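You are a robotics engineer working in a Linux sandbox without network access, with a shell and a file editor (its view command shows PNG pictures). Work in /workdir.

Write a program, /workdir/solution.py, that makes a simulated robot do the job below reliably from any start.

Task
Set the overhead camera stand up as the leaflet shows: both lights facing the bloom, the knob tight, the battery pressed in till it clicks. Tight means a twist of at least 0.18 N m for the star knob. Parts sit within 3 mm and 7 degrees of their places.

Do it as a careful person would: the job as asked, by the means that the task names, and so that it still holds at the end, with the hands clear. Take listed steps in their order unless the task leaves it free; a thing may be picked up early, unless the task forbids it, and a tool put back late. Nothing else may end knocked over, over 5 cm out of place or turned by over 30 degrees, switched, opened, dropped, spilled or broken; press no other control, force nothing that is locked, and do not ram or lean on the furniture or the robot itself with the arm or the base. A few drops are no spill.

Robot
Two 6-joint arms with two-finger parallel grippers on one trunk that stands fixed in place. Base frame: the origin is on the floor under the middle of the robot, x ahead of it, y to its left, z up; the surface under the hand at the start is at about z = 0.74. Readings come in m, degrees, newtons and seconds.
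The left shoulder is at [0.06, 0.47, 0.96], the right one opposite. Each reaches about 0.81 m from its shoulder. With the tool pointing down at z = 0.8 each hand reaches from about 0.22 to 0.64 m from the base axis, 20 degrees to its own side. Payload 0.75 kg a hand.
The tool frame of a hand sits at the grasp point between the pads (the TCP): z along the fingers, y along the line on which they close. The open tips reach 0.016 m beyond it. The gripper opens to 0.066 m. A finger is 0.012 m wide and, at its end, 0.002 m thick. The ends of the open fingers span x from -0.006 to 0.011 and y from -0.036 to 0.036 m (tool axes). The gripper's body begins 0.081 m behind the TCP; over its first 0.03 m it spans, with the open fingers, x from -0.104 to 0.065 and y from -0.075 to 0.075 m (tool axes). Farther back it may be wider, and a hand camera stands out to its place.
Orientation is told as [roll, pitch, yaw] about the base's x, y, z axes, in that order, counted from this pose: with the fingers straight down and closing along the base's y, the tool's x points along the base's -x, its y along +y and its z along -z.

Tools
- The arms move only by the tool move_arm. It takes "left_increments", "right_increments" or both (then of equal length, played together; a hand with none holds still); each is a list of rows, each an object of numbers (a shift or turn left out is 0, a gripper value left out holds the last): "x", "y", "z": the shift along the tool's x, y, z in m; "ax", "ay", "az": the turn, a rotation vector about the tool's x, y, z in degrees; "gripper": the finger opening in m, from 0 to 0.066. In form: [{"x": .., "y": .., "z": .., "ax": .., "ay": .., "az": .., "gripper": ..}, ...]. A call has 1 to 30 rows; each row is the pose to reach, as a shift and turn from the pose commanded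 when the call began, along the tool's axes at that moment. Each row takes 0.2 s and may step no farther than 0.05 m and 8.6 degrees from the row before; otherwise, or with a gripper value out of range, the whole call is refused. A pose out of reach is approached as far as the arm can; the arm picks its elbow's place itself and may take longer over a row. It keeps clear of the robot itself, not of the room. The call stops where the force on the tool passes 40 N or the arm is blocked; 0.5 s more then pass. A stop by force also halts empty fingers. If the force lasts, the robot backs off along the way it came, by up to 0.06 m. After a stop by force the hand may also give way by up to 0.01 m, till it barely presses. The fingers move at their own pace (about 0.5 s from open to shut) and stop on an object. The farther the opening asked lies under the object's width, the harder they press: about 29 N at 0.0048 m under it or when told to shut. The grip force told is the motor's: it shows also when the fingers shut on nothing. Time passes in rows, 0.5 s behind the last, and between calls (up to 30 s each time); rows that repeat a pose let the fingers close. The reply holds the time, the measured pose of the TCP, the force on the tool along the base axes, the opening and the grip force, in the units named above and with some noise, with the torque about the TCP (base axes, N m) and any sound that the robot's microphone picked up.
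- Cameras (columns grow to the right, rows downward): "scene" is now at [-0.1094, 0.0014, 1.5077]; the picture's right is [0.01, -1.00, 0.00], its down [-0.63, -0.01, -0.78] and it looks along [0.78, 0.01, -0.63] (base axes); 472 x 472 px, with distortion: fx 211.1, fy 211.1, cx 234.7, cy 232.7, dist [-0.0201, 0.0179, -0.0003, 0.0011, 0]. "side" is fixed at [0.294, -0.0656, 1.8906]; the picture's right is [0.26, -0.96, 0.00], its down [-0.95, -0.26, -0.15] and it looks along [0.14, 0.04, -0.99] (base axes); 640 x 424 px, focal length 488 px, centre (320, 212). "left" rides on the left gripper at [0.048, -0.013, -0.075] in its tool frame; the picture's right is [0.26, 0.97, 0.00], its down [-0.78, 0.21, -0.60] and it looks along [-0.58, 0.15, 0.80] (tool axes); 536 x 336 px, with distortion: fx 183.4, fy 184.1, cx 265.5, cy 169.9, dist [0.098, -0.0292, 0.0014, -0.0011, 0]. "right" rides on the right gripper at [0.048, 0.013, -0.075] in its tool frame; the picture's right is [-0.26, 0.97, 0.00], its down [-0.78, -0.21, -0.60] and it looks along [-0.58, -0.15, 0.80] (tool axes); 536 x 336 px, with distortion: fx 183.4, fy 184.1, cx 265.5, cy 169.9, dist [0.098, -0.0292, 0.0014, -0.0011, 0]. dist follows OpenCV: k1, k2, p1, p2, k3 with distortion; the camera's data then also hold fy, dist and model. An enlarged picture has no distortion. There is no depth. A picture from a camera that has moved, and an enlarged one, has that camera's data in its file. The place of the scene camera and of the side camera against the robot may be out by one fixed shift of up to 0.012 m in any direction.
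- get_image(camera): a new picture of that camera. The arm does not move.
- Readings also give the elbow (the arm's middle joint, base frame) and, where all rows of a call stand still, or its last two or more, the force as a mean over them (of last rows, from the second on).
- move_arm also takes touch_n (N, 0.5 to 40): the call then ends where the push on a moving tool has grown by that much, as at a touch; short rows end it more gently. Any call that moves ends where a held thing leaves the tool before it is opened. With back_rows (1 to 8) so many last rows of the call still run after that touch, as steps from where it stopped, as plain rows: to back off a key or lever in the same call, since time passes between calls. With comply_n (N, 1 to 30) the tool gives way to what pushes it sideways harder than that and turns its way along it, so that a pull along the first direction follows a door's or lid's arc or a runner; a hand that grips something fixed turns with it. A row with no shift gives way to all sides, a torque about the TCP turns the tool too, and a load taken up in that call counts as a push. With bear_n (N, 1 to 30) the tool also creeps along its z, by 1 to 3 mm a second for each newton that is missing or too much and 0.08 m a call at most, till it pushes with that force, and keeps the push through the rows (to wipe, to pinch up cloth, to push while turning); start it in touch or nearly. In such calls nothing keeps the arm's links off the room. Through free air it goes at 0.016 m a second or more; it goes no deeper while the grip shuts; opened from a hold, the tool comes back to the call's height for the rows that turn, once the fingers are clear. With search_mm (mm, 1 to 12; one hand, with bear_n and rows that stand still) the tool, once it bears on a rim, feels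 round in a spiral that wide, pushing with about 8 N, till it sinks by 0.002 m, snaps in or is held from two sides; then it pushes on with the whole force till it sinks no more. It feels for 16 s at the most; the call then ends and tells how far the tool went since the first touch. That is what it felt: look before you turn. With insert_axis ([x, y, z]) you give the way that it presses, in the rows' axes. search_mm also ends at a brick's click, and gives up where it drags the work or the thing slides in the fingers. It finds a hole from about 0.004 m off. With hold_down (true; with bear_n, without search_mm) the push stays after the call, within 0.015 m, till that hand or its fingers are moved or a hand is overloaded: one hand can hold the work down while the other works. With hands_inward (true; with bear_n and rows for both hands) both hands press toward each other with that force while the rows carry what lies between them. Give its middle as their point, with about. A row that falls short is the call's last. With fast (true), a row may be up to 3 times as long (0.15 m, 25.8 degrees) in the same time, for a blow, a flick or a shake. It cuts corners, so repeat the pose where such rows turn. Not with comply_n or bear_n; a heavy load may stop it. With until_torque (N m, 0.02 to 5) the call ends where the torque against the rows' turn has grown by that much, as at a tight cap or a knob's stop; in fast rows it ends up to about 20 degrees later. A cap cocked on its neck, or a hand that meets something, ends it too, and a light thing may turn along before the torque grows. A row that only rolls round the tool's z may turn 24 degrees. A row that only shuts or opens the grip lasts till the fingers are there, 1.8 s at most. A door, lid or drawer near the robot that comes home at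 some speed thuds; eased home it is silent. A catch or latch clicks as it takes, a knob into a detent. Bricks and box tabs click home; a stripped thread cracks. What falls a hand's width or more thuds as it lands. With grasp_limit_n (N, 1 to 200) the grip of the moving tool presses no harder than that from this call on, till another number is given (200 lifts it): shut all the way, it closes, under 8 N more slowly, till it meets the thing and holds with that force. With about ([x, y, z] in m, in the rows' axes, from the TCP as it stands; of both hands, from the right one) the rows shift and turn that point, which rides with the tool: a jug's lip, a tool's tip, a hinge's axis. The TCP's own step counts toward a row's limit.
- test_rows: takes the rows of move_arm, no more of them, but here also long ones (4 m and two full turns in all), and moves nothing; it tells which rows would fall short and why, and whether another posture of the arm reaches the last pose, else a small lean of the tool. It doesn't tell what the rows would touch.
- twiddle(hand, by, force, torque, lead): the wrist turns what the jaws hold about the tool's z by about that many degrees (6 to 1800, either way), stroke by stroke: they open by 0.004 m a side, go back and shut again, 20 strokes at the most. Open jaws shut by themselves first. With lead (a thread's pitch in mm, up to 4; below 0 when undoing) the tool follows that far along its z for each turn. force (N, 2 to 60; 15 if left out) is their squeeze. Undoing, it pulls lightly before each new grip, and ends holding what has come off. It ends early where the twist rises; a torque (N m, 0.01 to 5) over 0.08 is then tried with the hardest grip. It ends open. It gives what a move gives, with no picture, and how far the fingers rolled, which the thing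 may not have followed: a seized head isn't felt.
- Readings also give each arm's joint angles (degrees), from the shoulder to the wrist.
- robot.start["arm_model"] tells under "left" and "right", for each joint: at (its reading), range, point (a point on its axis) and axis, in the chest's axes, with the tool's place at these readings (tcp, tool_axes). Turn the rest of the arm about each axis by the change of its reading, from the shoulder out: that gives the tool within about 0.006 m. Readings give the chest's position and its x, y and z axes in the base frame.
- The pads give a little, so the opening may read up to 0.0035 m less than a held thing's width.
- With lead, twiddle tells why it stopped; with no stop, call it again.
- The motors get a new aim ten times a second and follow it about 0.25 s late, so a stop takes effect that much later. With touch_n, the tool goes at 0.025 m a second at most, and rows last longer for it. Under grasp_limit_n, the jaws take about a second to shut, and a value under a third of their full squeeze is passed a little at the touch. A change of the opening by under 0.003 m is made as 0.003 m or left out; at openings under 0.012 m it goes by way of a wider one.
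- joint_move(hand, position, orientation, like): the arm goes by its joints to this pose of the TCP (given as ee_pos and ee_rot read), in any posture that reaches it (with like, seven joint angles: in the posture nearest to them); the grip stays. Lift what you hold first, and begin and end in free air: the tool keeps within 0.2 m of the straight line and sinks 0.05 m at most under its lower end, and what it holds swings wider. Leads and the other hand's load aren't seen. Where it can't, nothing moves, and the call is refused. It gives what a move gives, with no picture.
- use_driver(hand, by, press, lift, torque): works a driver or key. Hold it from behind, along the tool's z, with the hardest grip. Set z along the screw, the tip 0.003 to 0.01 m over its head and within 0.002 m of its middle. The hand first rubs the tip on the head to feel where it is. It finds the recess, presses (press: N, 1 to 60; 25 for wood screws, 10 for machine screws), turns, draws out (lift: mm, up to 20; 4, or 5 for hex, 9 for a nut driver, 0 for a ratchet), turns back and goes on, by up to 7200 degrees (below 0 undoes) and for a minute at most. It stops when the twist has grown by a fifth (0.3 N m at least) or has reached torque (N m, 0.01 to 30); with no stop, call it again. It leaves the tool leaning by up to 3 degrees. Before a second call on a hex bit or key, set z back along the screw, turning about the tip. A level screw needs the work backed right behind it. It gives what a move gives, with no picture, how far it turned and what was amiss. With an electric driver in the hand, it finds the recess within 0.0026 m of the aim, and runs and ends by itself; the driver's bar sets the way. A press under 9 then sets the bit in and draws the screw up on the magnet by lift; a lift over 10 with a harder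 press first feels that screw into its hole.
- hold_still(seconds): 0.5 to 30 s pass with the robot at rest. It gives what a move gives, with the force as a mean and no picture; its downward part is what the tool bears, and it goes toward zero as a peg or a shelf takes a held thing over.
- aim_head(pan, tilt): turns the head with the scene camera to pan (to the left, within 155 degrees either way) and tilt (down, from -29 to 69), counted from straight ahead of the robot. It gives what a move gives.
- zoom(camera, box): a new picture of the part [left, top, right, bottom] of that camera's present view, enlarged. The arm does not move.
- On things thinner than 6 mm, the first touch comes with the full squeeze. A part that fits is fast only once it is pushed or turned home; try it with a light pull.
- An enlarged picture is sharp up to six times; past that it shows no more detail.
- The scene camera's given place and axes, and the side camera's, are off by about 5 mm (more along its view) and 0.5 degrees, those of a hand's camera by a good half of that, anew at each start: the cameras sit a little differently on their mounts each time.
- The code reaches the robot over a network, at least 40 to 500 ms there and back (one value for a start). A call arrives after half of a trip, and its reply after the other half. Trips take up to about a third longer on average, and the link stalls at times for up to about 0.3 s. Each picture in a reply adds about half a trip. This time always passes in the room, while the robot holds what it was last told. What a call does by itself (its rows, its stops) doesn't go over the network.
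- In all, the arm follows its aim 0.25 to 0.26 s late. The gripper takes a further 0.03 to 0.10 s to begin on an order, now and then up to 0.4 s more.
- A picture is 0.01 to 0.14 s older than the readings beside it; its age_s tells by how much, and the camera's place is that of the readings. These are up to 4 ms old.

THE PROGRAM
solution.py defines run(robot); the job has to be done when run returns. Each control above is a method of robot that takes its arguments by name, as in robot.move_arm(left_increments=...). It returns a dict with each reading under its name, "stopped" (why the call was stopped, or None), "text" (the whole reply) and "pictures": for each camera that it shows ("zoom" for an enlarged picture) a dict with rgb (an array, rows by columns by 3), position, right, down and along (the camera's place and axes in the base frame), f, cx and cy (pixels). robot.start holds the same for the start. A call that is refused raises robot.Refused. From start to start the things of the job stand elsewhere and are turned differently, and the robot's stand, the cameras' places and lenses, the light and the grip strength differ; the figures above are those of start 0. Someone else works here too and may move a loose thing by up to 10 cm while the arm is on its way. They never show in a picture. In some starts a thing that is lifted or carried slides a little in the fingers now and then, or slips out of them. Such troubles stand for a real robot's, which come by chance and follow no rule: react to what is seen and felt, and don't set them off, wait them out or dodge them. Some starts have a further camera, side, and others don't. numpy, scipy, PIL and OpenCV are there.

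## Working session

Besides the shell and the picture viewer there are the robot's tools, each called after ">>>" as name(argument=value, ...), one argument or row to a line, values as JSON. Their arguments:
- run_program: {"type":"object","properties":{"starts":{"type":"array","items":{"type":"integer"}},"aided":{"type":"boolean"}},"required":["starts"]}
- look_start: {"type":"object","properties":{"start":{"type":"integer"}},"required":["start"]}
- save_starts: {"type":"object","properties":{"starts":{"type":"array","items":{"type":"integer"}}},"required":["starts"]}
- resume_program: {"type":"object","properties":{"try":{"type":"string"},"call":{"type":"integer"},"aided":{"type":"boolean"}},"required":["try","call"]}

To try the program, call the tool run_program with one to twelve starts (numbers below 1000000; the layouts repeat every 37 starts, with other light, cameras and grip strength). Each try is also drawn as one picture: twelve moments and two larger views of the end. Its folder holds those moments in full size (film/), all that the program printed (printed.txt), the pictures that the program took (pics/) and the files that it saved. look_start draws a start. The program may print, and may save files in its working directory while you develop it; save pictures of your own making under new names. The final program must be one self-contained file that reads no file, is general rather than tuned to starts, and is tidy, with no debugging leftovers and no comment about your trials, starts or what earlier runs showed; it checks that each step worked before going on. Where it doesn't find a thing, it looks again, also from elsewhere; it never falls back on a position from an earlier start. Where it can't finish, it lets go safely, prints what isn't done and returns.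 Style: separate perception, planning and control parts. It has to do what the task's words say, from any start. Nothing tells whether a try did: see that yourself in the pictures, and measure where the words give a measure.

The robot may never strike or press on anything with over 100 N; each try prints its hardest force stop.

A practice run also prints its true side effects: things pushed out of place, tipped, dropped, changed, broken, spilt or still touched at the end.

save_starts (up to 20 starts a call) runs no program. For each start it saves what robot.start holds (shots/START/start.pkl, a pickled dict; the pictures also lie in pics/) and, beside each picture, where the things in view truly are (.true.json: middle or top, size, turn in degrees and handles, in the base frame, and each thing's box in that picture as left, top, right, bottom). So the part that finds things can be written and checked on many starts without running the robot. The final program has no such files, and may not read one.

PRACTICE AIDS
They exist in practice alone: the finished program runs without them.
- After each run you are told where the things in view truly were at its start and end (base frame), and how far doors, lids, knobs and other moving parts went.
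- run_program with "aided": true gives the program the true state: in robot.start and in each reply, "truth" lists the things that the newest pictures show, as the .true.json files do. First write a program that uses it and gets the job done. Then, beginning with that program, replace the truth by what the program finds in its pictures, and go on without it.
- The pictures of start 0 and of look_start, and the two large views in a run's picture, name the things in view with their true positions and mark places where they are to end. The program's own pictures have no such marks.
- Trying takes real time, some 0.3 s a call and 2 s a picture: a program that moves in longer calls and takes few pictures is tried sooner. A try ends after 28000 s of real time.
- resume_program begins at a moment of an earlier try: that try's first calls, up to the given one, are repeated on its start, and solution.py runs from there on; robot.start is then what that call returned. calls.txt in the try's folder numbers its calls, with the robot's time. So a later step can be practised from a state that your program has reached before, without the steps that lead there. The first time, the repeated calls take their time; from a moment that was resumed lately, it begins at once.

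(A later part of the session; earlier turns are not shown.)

```bash
cd /workdir; cat src/h_control.py src/i_eyes.py
```

```text
# ======================================================================================================================
# Control: moving the soft, sticky arms accurately
# ======================================================================================================================

ROW_SHIFT, ROW_TURN, ROWS = 0.045, 7.5 * DEG, 30
STIFFNESS = np.array([150, 280, 420, 50, 160, 10])    # of the joints, in N m a radian


class Arm:
    """Drives one arm along joint paths. Each joint trails its command by its friction; the commands allow for that."""

    def __init__(self, robot, hand):
        self.robot, self.hand, self.partner = robot, hand, None
        self.chain = Chain(robot.start, hand)
        self.load = self.held = None    # the part in the fingers, and its pose in the tool's frame
        self.opening, self.grip_limit = OPEN, 200
        self.trim, self.clicked = np.zeros((2, 6)), False
        self._read(robot.start)
        self.aim = self.q
        self.sync()

    @property
    def pose(self):
        return self.chain.tool(self.q)

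    @property
    def rest(self):
        """The joint angles at which the arm is out of everything's way."""
        return self.chain.solve(frame(DOWNWARD, [0.25, 1.12 * self.chain.shoulder[1], 1.15]))

    def bodies(self, q=None, gap=None):
        """The hand, the forearm and the load as (shape, pose) pairs, as they are now or at other joint angles."""
        bodies = self.chain.bodies(self.q if q is None else q, self.gap if gap is None else gap)
        return bodies + [(self.load.shape, bodies[0][1] @ self.held)] if self.load else bodies

    def carry(self, part):
        """Notes that a part, at the pose it has now, moves with the hand; None if nothing does."""
        self.load, self.held = part, part and inv(self.pose) @ part.pose

    def _note(self, reply):
        axes = Rotation.from_euler('xyz', reply[f'{self.hand}_ee_rot'], degrees=True).as_matrix() @ DOWNWARD
        angles = np.delete(reply[f'{self.hand}_joint angles'], 2) * DEG * self.chain.signs
        self.q = self.chain.sharpened(angles, frame(axes, reply[f'{self.hand}_ee_pos']))
        self.gap, self.torque = reply[f'{self.hand}_finger_gap'], np.array(reply[f'{self.hand}_torque'])
        if self.load:
            self.load.pose = self.pose @ self.held

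    def _read(self, reply):
        """Takes in a reply. It tells of the other arm as well, which creeps while it waits."""
        for arm in filter(None, (self, self.partner)):
            arm._note(reply)
        self.clicked |= any(line.startswith('heard') and ('snap' in line or 'click' in line) for line in reply['text'].splitlines())

    def _lags(self, q):
        """Where the joints come to rest against their commands after rising (row 0) and after falling (row 1)."""
        reach = norm((self.chain.links(q)[1] - self.chain.shoulder)[:2])
        return np.array([[-0.16, 1.43 * reach - 0.41, -0.05, -0.2, -0.18, -0.22],
                         [0.15, 4.96 * reach + 0.16, 0.77, 0.24, 0.24, 0.22]]) * DEG + self.trim

    def _call(self, steps, **options):
        """Makes one call with rows given as poses in the commanded tool frame; gives why it was stopped, if it was."""
        rows = [dict(zip(('x', 'y', 'z', 'ax', 'ay', 'az', 'gripper'), np.r_[step[:3, 3], rotvec(step) / DEG, self.opening].tolist()))
                for step in steps]
        return self._move(rows, **options)

    def _move(self, rows, **options):
        try:
            reply = self.robot.move_arm(**{f'{self.hand}_increments': rows}, **options)
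        except self.robot.Refused as refusal:
            self.sync()
            raise Setback(f'a move of the {self.hand} arm was refused') from refusal
        self._read(reply)
        if reply['stopped'] or 'out of reach' in reply['text']:
            self.aim = self.q
            self.sync()
        if reply['stopped'] and not options:
            raise Setback(f'the {self.hand} arm {reply["stopped"]}')
        return reply['stopped']

    def _send(self, aims, **options):
        """Sends joint commands as rows, with rows put in wherever a step would be too long; says if all were done."""
        commands, last = [], self.aim
        for aim in aims:
            step = offset(self.chain.told(last), self.chain.told(aim))
            pieces = int(max(norm(step[:3]) / ROW_SHIFT, norm(step[3:]) / ROW_TURN)) + 1
            commands += [last + (aim - last) * (i + 1) / pieces for i in range(pieces)]
            last = aim
        for first in range(0, len(commands), ROWS):
            batch, back = commands[first:first + ROWS], inv(self.chain.told(self.aim))
            self.aim = batch[-1]
            if self._call([back @ self.chain.told(aim) for aim in batch], **options):
                return False
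        return True

    def sync(self):
        """Gives the arm a known command, which holds it where it is without pressing on anything."""
        aim = self.q - self._lags(self.q).mean(0)
        pose = self.chain.told(aim)
        turns = Rotation.from_matrix(pose[:3, :3] @ DOWNWARD).as_euler('xyz', degrees=True)
        try:
            self._read(self.robot.joint_move(hand=self.hand, position=pose[:3, 3].tolist(), orientation=turns.tolist(),
                                             like=np.insert(aim * self.chain.signs / DEG, 2, 0).tolist()))
            self.aim = aim
        except self.robot.Refused:
            pass

    def relax(self):
        """Takes back whatever push the command holds."""
        self._send([self.q - self._lags(self.q).mean(0)] * 2)

    def follow(self, path, learn=True, **options):
        """Goes through the joint angles of the path, one row each, and says whether it got through unstopped."""
        aims, aim, last, before, sense = [], self.aim, self.q, self.q, np.zeros(6)
        for q in path:
            moving = np.abs(q - last) > 0.03 * DEG
            sense = np.where(moving, np.sign(q - last), sense)
            aim = np.where(moving, q - np.where(sense > 0, *self._lags(q)), aim)
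            last = np.where(moving, q, last)
            aims.append(aim)
        if not self._send(aims + aims[-1:], **options):
            return False
        if learn and np.abs(self.q - last).max() > 2.5 * DEG:
            self.sync()
            return True
        for j in np.flatnonzero(sense) if learn else ():
            stuck = abs(self.q[j] - before[j]) < 0.03 * DEG
            self.trim[int(sense[j] < 0), j] += np.clip((self.q[j] - last[j]) * (1 if stuck else 0.5), -0.3 * DEG, 0.3 * DEG)
        self.trim = np.clip(self.trim, -1.2 * DEG, 1.2 * DEG)
        return True

    def glide(self, corners, speed=1.0):
        """Moves along straight joint-space legs through the corners, easing in and out."""
        corners = np.array([self.q] + list(corners))
        fine = np.vstack([np.linspace(a, b, 12, endpoint=False) for a, b in zip(corners, corners[1:])] + [corners[-1:]])
        poses = [self.chain.told(q) for q in fine]
        steps = [offset(a, b) for a, b in zip(poses, poses[1:])]
        costs = [max(norm(s[:3]) / 0.036, norm(s[3:]) / (6 * DEG), np.abs(dq).max() / (8 * DEG)) + 1e-6
                 for s, dq in zip(steps, np.diff(fine, axis=0))]
        along = np.r_[0, np.cumsum(costs)] / speed
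        count = int(along[-1]) + 3
        weights = np.minimum(np.minimum(np.arange(1, count + 1), np.arange(count, 0, -1)), 3)
        marks = np.cumsum(weights) / weights.sum() * along[-1]
        self.follow(np.stack([np.interp(marks, along, fine[:, j]) for j in range(6)], 1))

    def trace(self, poses, **options):
        """Moves the tool through the poses, one row each."""
        path = self.chain.solve_all(np.array(poses), 8 * DEG)
        if not np.abs(np.diff(np.vstack([self.q, path]), axis=0)).max() < 25 * DEG:
            raise Setback(f'the {self.hand} hand cannot reach its goal')
        return self.follow(path, **options)

    def straight(self, pose, pace=0.01, **options):
        """Moves the tool to a pose along a straight line, by about pace a row."""
        step = offset(self.pose, pose)
        count = int(max(norm(step[:3]) / pace, norm(step[3:]) / (3 * DEG))) + 1
        return self.trace([nudged(self.pose, step * (i + 1) / count) for i in range(count)], **options)

    def retreat(self, shift):
        """Shifts the tool along a straight line, leaning it as little as the joints' ranges ask."""
        leans = np.vstack([0 * EZ, *(directions(20) * lean * DEG for lean in (4, 8, 14, 22))])
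        goals = np.array([nudged(self.pose, np.r_[shift, lean]) for lean in leans])
        near = np.abs(self.chain.solve_all(goals, 4 * DEG) - self.q).max(1) < 40 * DEG
        self.straight(goals[near.argmax()], pace=6 * MM, learn=False)

    def settle(self, pose, point, within, tries=8):
        """Corrects the arm till a point that rides with the tool is at its place; its height matters less."""
        for _ in range(tries):
            error = (apply(pose, point) - apply(self.pose, point)) * (1, 1, 0.5)
            if norm(error) < within and norm(offset(self.pose, pose)[3:]) < 0.7 * DEG:
                break
            self.straight(pose, pace=3 * MM)

    def _arc(self, point, goal):
        """For a point that rides with the tool and is lowered by the shoulder alone: how far aside each joint takes it (a column
        each) and how far aside the goal lies (the last column), and the same downward, in radians of the shoulder."""
        J = self.chain.jacobian(self.q)
        ways = np.c_[J[:3] + np.cross(J[3:].T, self.pose[:3, :3] @ point).T, goal - apply(self.pose, point)]
        down = ways[2] / ways[2, 1]
        return (ways - np.outer(ways[:, 1], down))[:2], down

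    def thread(self, point, mouth):
        """Lowers a point that rides with the tool just past a mouth, and gives by how much it missed. Each joint that moves adds
        scatter, so two joints do the aiming, with a run-up from above, and then the shoulder alone does the lowering."""
        lags, bias = self._lags(self.q), np.zeros(6)
        aim = self.q - lags.mean(0)
        for tries_left in range(6, -1, -1):
            aside, down = self._arc(point, mouth)
            pair, turns = [3, 4] if abs(np.linalg.det(aside[:, 3:5])) > 0.008 else [0, 2], np.zeros(6)
            turns[pair] = np.linalg.solve(aside[:, pair], aside[:, 6])
            aim[3:5] = (self.q + turns - lags.mean(0))[3:5]
            if norm(aside[:, 6]) < 0.5 * MM or not tries_left:
                break
            turns *= np.abs(turns) * norm(aside[:, :6], axis=0) > 0.25 * MM
            if (height := down[6] - down[:6] @ turns) < 0.25 * DEG:
                turns[1] = height - 0.6 * DEG
            wanted, rising, used = self.q + turns, down[:6] > 0, turns != 0
            aim = np.where(used, wanted - np.where(rising, *lags) - bias, aim)
            run_up = used * np.where(rising, 1, -1) * (lags[1] - lags[0] + 0.8 * DEG)
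            self._send([aim - run_up] * 2 + [aim] * 2)
            bias += 0.35 * used * (self.q - wanted)
        aim[1] = self.q[1] - lags[0, 1]
        dip = self._arc(point, mouth - 2 * MM * EZ)[1][6] * np.eye(6)[1]
        self._send([aim + dip * share for share in (0, 0.25, 0.5, 0.75, 1, 1)])
        return norm(self._arc(point, mouth)[0][:, 6])

    def roll(self, turn, pace, **options):
        """Turns the tool about its own axis; gives why that was stopped, if it was."""
        count = int(abs(turn) / pace) + 1
        self.aim = self.aim + turn * np.eye(6)[5]
        return self._move([{'az': turn / DEG * (i + 1) / count} for i in range(count)], **options)

    def push(self, pose, point, force, stir=True):
        """Presses toward a pose with a force through a point that rides with the tool. Each joint is commanded as far beyond
        its place as its stiffness asks, so the tool does not tilt. The light joints may stir it round meanwhile."""
        q = self.chain.solve(pose, 8 * DEG)
        if q is None:
            raise Setback(f'the {self.hand} hand cannot reach its goal')
        torques, lags = self.chain.jacobian(q).T @ np.r_[force, np.cross(pose[:3, :3] @ point, force)], self._lags(q)
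        aim = q + torques / STIFFNESS - lags.mean(0) + np.diff(lags, axis=0)[0] / 2 * np.clip(torques / 0.5, -1, 1)
        swirl = [np.array([0.5 * np.cos(turn), 0, 0, 0.8 * np.cos(turn), 0.6 * np.sin(turn), 0]) * DEG * np.sin(turn / 6)
                 for turn in np.arange(1, 24 * stir) * np.pi / 4]
        self._send([self.aim + (aim - self.aim) * share for share in (0.25, 0.5, 0.75)] + [aim + step for step in swirl] + [aim] * 2)

    def push_till_click(self, pose, point, way):
        """Presses toward a pose, ever harder, till something clicks."""
        for force in range(6, 25, 3):
            if not self.clicked:
                self.push(pose, point, force * way, stir=force > 16)

    def get_set(self, opening):
        """Sets the opening that the empty fingers are to take on during the next move."""
        if self.load:
            raise Setback(f'the {self.hand} hand is not free')
        self.opening = opening

    def grip(self, opening, limit=200):
        """Opens or shuts the fingers, pressing with the limit at most."""
        self.opening = float(np.clip(opening, 0, OPEN))
        options = {} if limit == self.grip_limit else {'grasp_limit_n': limit}
        self.grip_limit = limit
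        self._send([self.aim] * (3 if limit == 200 else 8), **options)


# ======================================================================================================================
# Perception: taking pictures, and keeping the bench up to date with them
# ======================================================================================================================

class Eyes:
    """The head's camera and the two on the hands."""

    ZOOM = 6

    def __init__(self, robot, arms, bench):
        self.robot, self.arms, self.bench = robot, arms, bench
        self.lenses = {hand: View.of(robot.start['pictures'][hand]) for hand in HANDS}
        self.scene_error = np.zeros(6)

    def aim_head(self, pan=0):
        self.robot.aim_head(pan=pan, tilt=50)
        self.lenses['scene'] = View.of(self.robot.get_image(camera='scene')['pictures']['scene'])

    def _lens(self, camera):
        lens, arm = copy.copy(self.lenses[camera]), self.arms.get(camera)
        lens.pose = arm.chain.camera(arm.q) if arm else nudged(lens.pose, self.scene_error)
        return lens

    def _zoom(self, camera, centre, factor):
        half = self.lenses[camera].size / factor / 2
        centre = np.clip(centre, half, self.lenses[camera].size - half)
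        view = View.of(self.robot.zoom(camera=camera, box=np.r_[centre - half, centre + half].tolist())['pictures']['zoom'])
        view.pose = self._lens(camera).pose
        return self._with_arms(view, camera)

    def _with_arms(self, view, camera):
        bodies = []
        for hand, arm in self.arms.items():
            own = [(hand_with(arm.gap, fingers_only=True), arm.pose)]
            bodies += own if hand == camera else arm.chain.bodies(arm.q, arm.gap) + [arm.chain.upper_arm(arm.q)]
        view.blockers = [(shape, inv(view.pose) @ pose) for shape, pose in bodies]
        return view

    def look(self, camera, point, span, doubt=1.0):
        """An enlarged view that shows about span metres around a point."""
        lens = self._lens(camera)
        factor = lens.size.min() * max(lens.local(point)[2], 0.02) ** 2 / norm(point - lens.eye) / lens.f / span
        view = self._zoom(camera, lens.project(point), np.clip(factor, 1.2, self.ZOOM))
        view.doubt = doubt
        return view

    def overview(self):
        """The whole table, put together from enlarged tiles."""
        lens = self._lens('scene')
        pixels = lens.project(np.array([[x, y, z] for x, z in ((0.18, TABLE), (0.78, TABLE), (0.66, 0.95)) for y in (-0.72, 0.66)]))
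        tile = lens.size[0] / self.ZOOM
        spans = zip(np.maximum(pixels.min(0), 0) + tile / 2, np.minimum(pixels.max(0), lens.size) - tile / 2)
        centres = itertools.product(*(np.linspace(low, high, int((high - low) / (tile - 7)) + 2) for low, high in spans))
        return self._with_arms(mosaic([self._zoom('scene', np.array(centre), self.ZOOM) for centre in centres]), 'scene')

    def sight_slab(self, calibration, camera, slab):
        """Measures a slab's pose as one camera sees it, for the calibration."""
        view = self.look(camera, slab.middle, 0.3 if camera in HANDS else 0.34, doubt=0)
        trials = [(trial, fit_edges([trial], [guess(slab, 15 * MM, 4 * DEG)], self.bench.bodies([slab]), widths)[0])
                  for trial in (view, caught(view, slab.shape, slab.pose)) for widths in ((7, 4, 2.5, 1.5), (3, 2, 1.5))]
        view, fit = max(trials, key=lambda trial: trial[1].support * trial[1].count)
        if fit.support > 0.5 and fit.count > 80:
            calibration.add(camera, self.arms[camera].q if camera in HANDS else self.lenses[camera].pose, slab.name, view, fit)
            self.scene_error = calibration.scene_error

    def refit(self, views, guesses, widths, focus=None):
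        """Fits things, given with their guesses, to the views and notes their poses. If the first of them fits badly, it is
        sought nearby by its colours, and lower down, where it may have slid. Says whether they show."""
        (thing, first), *rest = guesses.items()
        covers, others = [(entry.shape, entry.pose) for _, entry in rest], self.bench.bodies(guesses)
        evidence = Evidence(views[:2], thing, thing.middle, self.bench, covers=covers)

        def fitted(pose):
            fits = fit_edges(views, [replace(first, pose=pose), *(entry for _, entry in rest)], others, widths, focus)
            return evidence.merit(fits[0]), fits

        merit, fits = fitted(first.pose)
        if merit < 0.2 or fits[0].support < 0.6:
            poses = climb(lambda poses: (poses, evidence.scores(poses, 2)), np.tile(first.pose, (4, 1, 1)), thing.shape.middle,
                          (6 * MM,) * 3, (0.15,) * 3, 12, 16, 0.15)[0]
            held = any(arm.load is thing for arm in self.arms.values())
            slide = max(held * 0.6 * np.ptp(apply(first.pose, thing.shape.skin)[:, 2]), 20 * MM)
            poses = [*poses, *(moved(first.pose, -drop * EZ) for drop in np.arange(6 * MM, slide, 6 * MM))]
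            better, other_fits = max(map(fitted, poses), key=lambda outcome: outcome[0])
            if better > merit + 0.15:
                merit, fits = better, other_fits
        if thing.shape.ragged:
            merit, fits = fitted(find_stalk(views, fits[0].pose, covers + others))
        sparse_but_sure = fits[0].count >= 30 and fits[0].support + evidence.scores(fits[0].pose[None])[0] > 0.55
        supports = [fits[0].support + 0.1 * (merit > 0.4)] + [fit.support for fit in fits[1:]]
        if merit < 0.05 and not sparse_but_sure or min(supports) < 0.45:
            return False
        for thing, fit in reversed(list(zip(guesses, fits))):
            self.bench.shift(thing, fit.pose)
        for arm in self.arms.values():
            arm.carry(arm.load)
        return True

    def watch(self, arm, thing):
        """Corrects a thing's pose by one hand's camera alone, and says whether it still shows about where it was."""
        view, before = self.look(arm.hand, thing.middle, 2 * thing.shape.radius + 0.03, doubt=0), thing.pose
        shown = self.refit([view], {thing: guess(thing, 2 * MM, 2 * DEG)}, (12, 6, 3, 1.5))
        return shown and thing.kind.same(before, thing.pose, 8 * MM, (30 if thing.shape.ragged else 8) * DEG)

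    def in_hand(self, arm, doubt=1.0):
        """A guess for the part in the fingers, which mostly slides along them and pivots between them."""
        shift, turn = ((2, 1, 2), (5, 5, 5)) if arm.load.shape.ragged else np.array([(2, 0.5, 2), (1.5, 5, 1.5)]) * doubt
        return guess(arm.load, np.array(shift) * MM, np.array(turn) * DEG, apply(arm.pose, FINGERTIP), arm.pose[:3, :3])

    def measure_load(self, arm):
        """Finds how the part sits in the fingers, and says whether it shows."""
        part = arm.load
        views = [self.look(camera, part.middle, 2 * part.shape.radius + 0.03, camera != arm.hand) for camera in (arm.hand, 'scene')]
        return self.refit(views, {part: self.in_hand(arm)}, (14, 7, 3, 1.5))

    def joint_views(self, step, part, cameras, own=None, span=0.1):
        """Views of where a part meets what it goes on. They are all brought into line with that of the own camera."""
        centre = (step.mouth + 2 * apply(part.pose, np.array(part.kind.foot)) + part.middle) / 4
        return [self.look(camera, centre, span, camera != own) for camera in cameras]

    def follow_rocking(self, thing, views):
        """Finds from a thing on the column, or from the column itself, which way that leans in its socket."""
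        base, column = self.bench['base'], self.bench['column']
        socket, axes = apply(base.pose, SOCKET), base.pose[:3, :3]
        entry, fits = guess(thing, 0.6 * MM, 1.5 * DEG, socket), []
        for lean in np.array([0 * EX, EX, -EX, EY, -EY]) * 2 * DEG:
            start = frame(rot(axes @ lean), socket) @ moved(thing.pose, -socket)
            fits += fit_edges(views, [replace(entry, pose=start)], self.bench.bodies([thing]), (6, 3, 1.5))
            if fits[0].support > 0.88:
                break
        best = max(fits, key=lambda fit: fit.support - 0.03 * (fit is not fits[0]))
        self.bench.shift(column, best.pose @ inv(thing.pose) @ column.pose)

    def align_column(self):
        """Places the column by the loose boom, which shows far better: it runs from its socket through the boom's hole."""
        column, boom = self.bench['column'], self.bench['boom']
        hole = apply(boom.pose, BOOM_HOLE)
        axes = swing(column.pose[:3, 2], unit(hole - apply(self.bench['base'].pose, SOCKET))) @ column.pose[:3, :3]
        height = TENON + 24 * MM * angle(boom.pose[:3, 2], axes[:, 2])      # a boom that sags rides up on the column's shoulder
        column.pose = frame(axes, hole - height * axes[:, 2])

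    def measure_joint(self, step, part, views, first=False):
        """Finds how a part, held or let go, stands to what it goes on; says whether both show."""
        column, mark = self.bench['column'], self.bench['boom'] if step.kind.screwed else step.parent
        if mark in [column, *self.bench.riders(column)]:
            self.follow_rocking(mark, views)
        holder = next((arm for arm in self.arms.values() if arm.load is part), None)
        tilt = 0.25 if mark.name == 'base' else 1.5
        guesses = {part: self.in_hand(holder, 1 if first else 0.6) if holder else guess(part, 3 * MM, 3 * DEG),
                   mark: guess(mark, (2 if first else 0.8) * MM, np.array([tilt, tilt, 1.5]) * DEG * (1 if first else 0.4), step.mouth)}
        shown = self.refit(views, guesses, (10, 5, 2.5, 1.5), step.mouth)
        if step.kind.screwed:
            self.align_column()
        return shown
```

```bash
cd /workdir; cat src/f_arm_model.py; sed -n 560,640p runs/081_start391/calls.txt | tr '\n' ';'; ls runs/081_start391/pics | grep png | tail -220 | tr '\n' ' '; cat dev/zz.py
```

```text
# ======================================================================================================================
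# The robot's model: kinematics and calibration
# ======================================================================================================================

HANDS = ('left', 'right')
DOWNWARD = np.diag([-1.0, 1.0, -1.0])
OPEN = 0.066
FINGERTIP = np.array([3, 0, 16]) * MM
UPPER_ARM = Shape(25).lofted([(40, (-35, 35), (-50, 50)), (330, (-35, 90), (-50, 50))]).finish(60)
FOREARM = Shape(25).lofted([(-32, (-35, 270), (-42, 42)), (38, (-35, 270), (-42, 42))]).finish(60)


@functools.lru_cache
def hand_shape(gap_mm, fingers_only=False):
    """The gripper in the tool's frame, with some room to spare around everything but the fingers."""
    shape = Shape(4)
    for side in (-1, 1):
        sections = ((16, (-3, 9), (0, 2)), (-40, (-23, 22), (6.5, 24)), (-57, (-29, 27), (8.5, 27)), (-72, (-24, 18), (8.5, 27)))
        shape.lofted([(z, xs, side * (np.array(ys) + gap_mm / 2)) for z, xs, ys in sections])
    if not fingers_only:
        shape.spacing = 10 * MM
        shape.lofted([(z, (-36, 29), (-79, 79)) for z in (-68, -104)])
        shape.lofted([(z, (-40, 36), (-36, 36)) for z in (-104, -225)])
        shape.lofted([(z, xs, (-27, 27)) for z, xs in ((-63, (48, 54)), (-77, (25, 69)), (-92, (25, 56)))])
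        shape.lofted([(z, xs, (-25, 25)) for z, xs in ((-88, (-101, -95)), (-108, (-108, -36)), (-124, (-113, -36)),
                                                       (-140, (-80, -36)))])
    return shape.finish(120)


def hand_with(gap, fingers_only=False):
    return hand_shape(int(round(np.clip(gap, 0, OPEN) / MM)), fingers_only)


class Chain:
    """One arm's kinematics. Joint angles are radians about z, y, y, x, y, x; the wrist is always kept bent one way."""

    UPPER, LOWER, HAND = np.array([0.06, 0, 0.3]), 0.3, 0.2
    TOOL_AXES = np.array([[0.0, 0, 1], [0, 1, 0], [-1, 0, 0]])
    LOW = np.array([-165, -95, 22, -168, 14, -168]) * DEG
    HIGH = np.array([165, 66, 145, 168, 120, 168]) * DEG

    def __init__(self, start, hand):
        model, chest = start['arm_model'][hand], np.array(start['chest position'])
        self.shoulder = chest + model['point'][1]
        self.stops = np.delete(model['range'], 2, 0).T * DEG + [[DEG], [-DEG]]
        self.signs = np.array([-1, 1, 1, -1, 1, -1]) if model['axis'][0][2] < 0 else np.ones(6)
        tool = frame(Rotation.from_matrix(np.array(model['tool_axes']).T).as_matrix(), chest + model['tcp'])
        self.told_mount = inv(tool) @ View.of(start['pictures'][hand]).pose
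        self.adjust(np.zeros(17))

    def adjust(self, errors):
        """Takes on six joint offsets, a nudge of the camera on its mount, and a shift and tilt of the whole arm."""
        self.offsets = errors[:6].copy()
        self.mount = self.told_mount @ nudged(np.eye(4), errors[6:12])
        self.stand = frame(rot([*errors[15:17], 0]), self.shoulder + errors[12:15]) @ frame(p=-self.shoulder)

    def links(self, q):
        """The elbow, the wrist, the forearm's axes and the tool's pose at the given angles."""
        upper = rz(q[0]) @ ry(q[1])
        elbow = self.shoulder + upper @ self.UPPER
        fore = upper @ ry(q[2] - np.pi / 2) @ rx(q[3])
        wrist = elbow + self.LOWER * fore[:, 0]
        hand = fore @ ry(q[4]) @ rx(q[5])
        return elbow, wrist, fore, frame(hand @ self.TOOL_AXES, wrist + self.HAND * hand[:, 0])

    def told(self, q):
        """The tool's pose as the robot reckons it."""
        return self.links(q)[3]

    def tool(self, q):
        """The tool's true pose."""
        return self.stand @ self.links(q + self.offsets)[3]

    def camera(self, q):
        return self.tool(q) @ self.mount

    def jacobian(self, q):
        elbow, wrist, fore, tool = self.links(q)
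        side = rz(q[0])[:, 1]
        axes = np.array([EZ, side, side, fore[:, 0], fore[:, 1], tool[:3, 2]])
        points = np.array([self.shoulder, self.shoulder, elbow, wrist, wrist, wrist])
        return np.vstack([np.cross(axes, tool[:3, 3] - points).T, axes.T])

    def solve_all(self, poses, slack=0.0):
        """The joint readings that truly put the tool at each of the poses; NaN where there are none."""
        poses = inv(self.stand) @ poses
        x, y, z = (poses[:, :3, 3] - self.HAND * poses[:, :3, 2] - self.shoulder).T
        upper, distance = norm(self.UPPER), np.sqrt(x * x + y * y + z * z)
        bend = (upper ** 2 + self.LOWER ** 2 - distance ** 2) / (2 * upper * self.LOWER)
        lift = (upper ** 2 + distance ** 2 - self.LOWER ** 2) / (2 * upper * distance)
        crook = np.arctan2(self.UPPER[0], self.UPPER[2])
        waist = np.arctan2(y, x)
        shoulder = np.arctan2(np.hypot(x, y), z) - np.arccos(np.clip(lift, -1, 1)) - crook
        elbow = np.pi - np.arccos(np.clip(bend, -1, 1)) + crook
        slope = shoulder + elbow - np.pi / 2
        ahead = np.stack([np.cos(waist) * np.cos(slope), np.sin(waist) * np.cos(slope), -np.sin(slope)], 1)
        side = np.stack([-np.sin(waist), np.cos(waist), 0 * waist], 1)
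        W = np.stack([ahead, side, np.cross(ahead, side)], 1) @ poses[:, :3, :3] @ self.TOOL_AXES.T
        q = np.stack([waist, shoulder, elbow, np.arctan2(W[:, 1, 0], -W[:, 2, 0]), np.arccos(np.clip(W[:, 0, 0], -1, 1)),
                      np.arctan2(W[:, 0, 1], W[:, 0, 2])], 1) - self.offsets
        q[(bend <= -1) | ~self.allows(q, slack)] = np.nan
        return q

    def solve(self, pose, slack=0.0):
        q = self.solve_all(pose[None], slack)[0]
        return None if np.isnan(q[0]) else q

    def allows(self, q, slack=0.0):
        """Whether the joints are in their ranges, and the bracket on the gripper stays off the forearm."""
        bent = q[..., 4] + 42 * DEG * ramp(-np.cos(q[..., 5]), 0.3, 0.9) > 142 * DEG + slack
        low, high = np.clip([self.LOW - slack, self.HIGH + slack], *self.stops)
        return (q > low).all(-1) & (q < high).all(-1) & ~bent

    def strain(self, q):
        """A cost that grows as joints near their limits, and is endless where there are no angles."""
        slack = np.minimum(q - self.LOW, self.HIGH - q)
        cost = (ramp(slack, np.array([10, 10, 28, 20, 20, 20]) * DEG, 0) ** 2).sum(-1) + 0.1 * (q[..., [3, 5]] ** 2).sum(-1) / 4
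        return np.where(np.isnan(cost), np.inf, cost)

    def bodies(self, q, gap):
        """The hand and the forearm as (shape, pose) pairs."""
        elbow, _, fore, tool = self.links(q + self.offsets)
        return [(hand_with(gap), self.stand @ tool), (FOREARM, self.stand @ frame(fore, elbow))]

    def upper_arm(self, q):
        return UPPER_ARM, frame(rz(q[0]) @ ry(q[1]), self.shoulder)

    def sharpened(self, q, told):
        """Joint angles that agree with the noisy joint readings and with the much steadier reading of the tool."""
        weights = 1 / np.repeat([0.1 * MM, 0.06 * DEG], 3) ** 2
        for _ in range(2):
            J = self.jacobian(q)
            q = q + np.linalg.solve(J.T * weights @ J + np.eye(6) / (0.15 * DEG) ** 2,
                                    J.T * weights @ offset(self.told(q), told))
        return q


class Calibration:
    """Finds the errors of both arms and of the scene camera from sightings of the slabs, which lie flat on the table."""

    ARM = np.r_[np.array([2, 2, 2, 4, 3, 3]) * DEG, [1.5 * MM] * 3, [0.2 * DEG] * 3, np.array([5, 3, 3]) * MM, [0.4 * DEG] * 2]
    SPREADS = np.r_[ARM, ARM, [8 * MM] * 3, [0.6 * DEG] * 3, [0.05, 0.05, 0.2] * 3]
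    FIELDS = dict(zip((*HANDS, 'scene', *SLABS), np.split(np.arange(49), [17, 34, 40, 43, 46])))

    def __init__(self, chains, bench):
        self.chains, self.bench, self.sightings = chains, bench, []
        self.first_guesses = {name: bench[name].pose for name in SLABS}
        self.values = np.zeros(len(self.SPREADS))
        self._hand_out()

    @property
    def scene_error(self):
        return self.values[self.FIELDS['scene']]

    def add(self, camera, source, slab, view, fit):
        """Takes in one sighting; its source is the arm's joint angles, or the told pose of the scene camera."""
        lever = np.eye(6)
        lever[:3, 3:] = np.cross(fit.pose[:3, 3] - view.eye, np.eye(3))
        doubt = 2 * inv(fit.information + spread(0.05, 0.5)) + lever @ inv(spread(0.3 * MM, 0.08 * DEG)) @ lever.T
        self.sightings.append((camera, source, slab, inv(view.pose) @ fit.pose, np.linalg.cholesky(inv(doubt)).T))
        for _ in range(3):
            information, pull = np.diag(self.SPREADS ** -2.0), -self.values / self.SPREADS ** 2
            for sighting in self.sightings:
                index = np.r_[self.FIELDS[sighting[0]], self.FIELDS[sighting[2]]]
                error = self._error(self.values, *sighting)
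                J = np.array([self._error(self.values + step, *sighting) - error for step in 1e-6 * np.eye(49)[index]]) / 1e-6
                weight = 1 / (1 + (error ** 2).mean() / 4)
                information[np.ix_(index, index)] += weight * J @ J.T
                pull[index] -= weight * J @ error
            self.values += np.linalg.solve(information, pull)
        self._hand_out()

    def agreeing(self, camera):
        """How many of a camera's sightings agree with the outcome."""
        return sum((self._error(self.values, *sighting) ** 2).mean() < 6 for sighting in self.sightings if sighting[0] == camera)

    def _slab(self, values, name):
        x, y, turn = values[self.FIELDS[name]]
        return nudged(self.first_guesses[name], np.array([x, y, 0, 0, 0, turn]))

    def _error(self, values, camera, source, slab, seen, whitening):
        if camera in HANDS:
            self.chains[camera].adjust(values[self.FIELDS[camera]])
            pose = self.chains[camera].camera(source)
        else:
            pose = nudged(source, values[self.FIELDS[camera]])
        return whitening @ offset(self._slab(values, slab), pose @ seen)

    def _hand_out(self):
        for hand, chain in self.chains.items():
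            chain.adjust(self.values[self.FIELDS[hand]])
        for name in SLABS:
            self.bench[name].pose = self._slab(self.values, name)
560 1040.2 s move_arm;561 1040.4 s zoom;562 1040.7 s zoom;563 1041.0 s zoom;564 1048.0 s move_arm;565 1049.8 s move_arm;566 1051.3 s move_arm;567 1054.8 s move_arm;568 1057.8 s move_arm;569 1058.9 s move_arm;570 1060.0 s move_arm;571 1061.1 s move_arm;572 1064.8 s move_arm;573 1069.5 s move_arm;574 1071.8 s move_arm;575 1075.3 s move_arm;576 1076.4 s move_arm;577 1077.5 s move_arm;578 1081.2 s move_arm;579 1085.9 s move_arm;580 1087.4 s move_arm;581 1091.1 s move_arm;582 1092.2 s move_arm;583 1093.3 s move_arm;584 1097.4 s move_arm;585 1102.5 s move_arm;586 1104.0 s move_arm;587 1107.5 s move_arm;588 1108.8 s move_arm;589 1112.5 s move_arm;590 1117.7 s move_arm;591 1119.6 s move_arm;592 1123.1 s move_arm;593 1124.4 s move_arm;594 1128.1 s move_arm;595 1132.8 s move_arm;596 1134.3 s move_arm;597 1137.9 s move_arm;598 1139.0 s move_arm;599 1140.0 s move_arm;600 1143.9 s move_arm;601 1149.8 s move_arm;602 1151.1 s move_arm;603 1154.6 s move_arm;604 1155.9 s move_arm;605 1157.0 s move_arm;606 1158.3 s move_arm;607 1159.4 s move_arm;608 1163.1 s move_arm;609 1166.0 s move_arm;610 1166.9 s joint_move;611 1168.2 s move_arm;612 1169.5 s move_arm;613 1170.8 s move_arm;614 1172.0 s move_arm;615 1173.3 s move_arm;616 1174.6 s move_arm;617 1175.9 s move_arm;618 1177.2 s move_arm;619 1178.4 s move_arm;620 1180.3 s move_arm;621 1182.9 s move_arm;622 1186.7 s move_arm;623 1186.9 s zoom;624 1190.7 s move_arm;625 1190.9 s zoom;626 1196.9 s move_arm;627 1197.1 s zoom;628 1203.5 s move_arm;629 1203.7 s zoom;630 1205.5 s move_arm;631 1205.7 s zoom;632 1207.7 s move_arm;633 1209.1 s move_arm;634 1211.9 s move_arm;635 1212.0 s zoom;636 1212.3 s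 zoom;637 1215.6 s move_arm;638 1216.5 s joint_move;639 1221.0 s move_arm;640 1223.6 s move_arm;378_zoom.png 381_zoom.png 383_zoom.png 385_zoom.png 387_zoom.png 389_zoom.png 395_zoom.png 396_zoom.png 398_zoom.png 399_zoom.png 406_zoom.png 409_zoom.png 413_zoom.png 415_zoom.png 417_zoom.png 424_zoom.png 425_zoom.png 429_zoom.png 430_zoom.png 431_zoom.png 432_zoom.png 433_zoom.png 434_zoom.png 437_zoom.png 438_zoom.png 439_zoom.png 448_zoom.png 449_zoom.png 450_zoom.png 455_zoom.png 456_zoom.png 457_zoom.png 462_zoom.png 464_zoom.png 466_zoom.png 468_zoom.png 470_zoom.png 475_zoom.png 476_zoom.png 480_zoom.png 481_zoom.png 482_zoom.png 483_zoom.png 484_zoom.png 486_zoom.png 488_zoom.png 489_zoom.png 490_zoom.png 499_zoom.png 500_zoom.png 501_zoom.png 506_zoom.png 507_zoom.png 508_zoom.png 512_zoom.png 513_zoom.png 515_zoom.png 516_zoom.png 518_zoom.png 519_zoom.png 522_zoom.png 524_zoom.png 528_zoom.png 529_zoom.png 535_zoom.png 536_zoom.png 537_zoom.png 538_zoom.png 539_zoom.png 540_zoom.png 542_zoom.png 543_zoom.png 544_zoom.png 552_zoom.png 553_zoom.png 554_zoom.png 561_zoom.png 562_zoom.png 563_zoom.png 568_zoom.png 570_zoom.png 573_zoom.png 575_zoom.png 577_zoom.png 581_zoom.png 582_zoom.png 587_zoom.png 588_zoom.png 589_zoom.png 590_zoom.png 591_zoom.png 592_zoom.png 594_zoom.png 595_zoom.png 596_zoom.png 600_zoom.png 601_zoom.png 602_zoom.png 611_zoom.png 612_zoom.png 613_zoom.png 676_zoom.png 678_zoom.png 680_zoom.png 682_zoom.png 684_zoom.png 688_zoom.png 689_zoom.png 695_scene.png 696_zoom.png 697_zoom.png 698_zoom.png 699_zoom.png 700_zoom.png 701_zoom.png 702_zoom.png 703_zoom.png 704_zoom.png 705_zoom.png 706_zoom.png 707_zoom.png 709_zoom.png 711_zoom.png 713_zoom.png 716_scene.png 717_zoom.png 718_zoom.png 719_zoom.png 720_zoom.png 721_zoom.png 722_zoom.png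 723_zoom.png 724_zoom.png 725_zoom.png 726_zoom.png 727_zoom.png 728_zoom.png 730_zoom.png 732_zoom.png 734_zoom.png 737_scene.png 738_zoom.png 739_zoom.png 740_zoom.png 741_zoom.png 742_zoom.png 743_zoom.png 744_zoom.png 745_zoom.png 746_zoom.png 747_zoom.png 748_zoom.png 749_zoom.png 751_zoom.png 753_zoom.png 755_zoom.png 758_scene.png 759_zoom.png 760_zoom.png 761_zoom.png 762_zoom.png 763_zoom.png 764_zoom.png 765_zoom.png 766_zoom.png 767_zoom.png 768_zoom.png 769_zoom.png 770_zoom.png 772_zoom.png 774_zoom.png 776_zoom.png 779_scene.png 780_zoom.png 781_zoom.png 782_zoom.png 783_zoom.png 784_zoom.png 785_zoom.png 786_zoom.png 787_zoom.png 788_zoom.png 789_zoom.png 790_zoom.png 791_zoom.png 793_zoom.png 795_zoom.png 797_zoom.png 800_scene.png 801_zoom.png 802_zoom.png 803_zoom.png 804_zoom.png 805_zoom.png 806_zoom.png 807_zoom.png 808_zoom.png 809_zoom.png 810_zoom.png 811_zoom.png 812_zoom.png 814_zoom.png 816_zoom.png 818_zoom.png 821_scene.png 822_zoom.png 823_zoom.png 824_zoom.png 825_zoom.png 826_zoom.png 827_zoom.png 828_zoom.png 829_zoom.png 830_zoom.png 831_zoom.png 832_zoom.png 833_zoom.png 835_zoom.png 837_zoom.png 839_zoom.png import cv2,numpy as np,sys
a,b=sys.argv[1].split('/'); d=f'/workdir/runs/{int(a):03d}_start{b}/pics/'
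ims=[]
for n in sys.argv[2:]:
    im=cv2.imread(f'{d}{int(n):03d}_zoom.png'); s=min(480/im.shape[1],300/im.shape[0]); im=cv2.resize(im,None,fx=s,fy=s)[:300,:480]; im=(255*(im/255.)**0.7).astype('u1')
    im=np.pad(im,((0,300-im.shape[0]),(0,480-im.shape[1]),(0,0))); cv2.putText(im,str(n),(4,18),0,0.6,(0,255,255),2); ims.append(im)
while len(ims)%3: ims.append(0*ims[0])
cv2.imwrite('/tmp/a.png',np.vstack([np.hstack(ims[i:i+3]) for i in range(0,len(ims),3)]))
```

```bash
cd /workdir; python3 dev/zz.py 81/391 676 678 680 682 684 688 689 709 711 713 730 732 734 835 837
```

```text
(no output)
```

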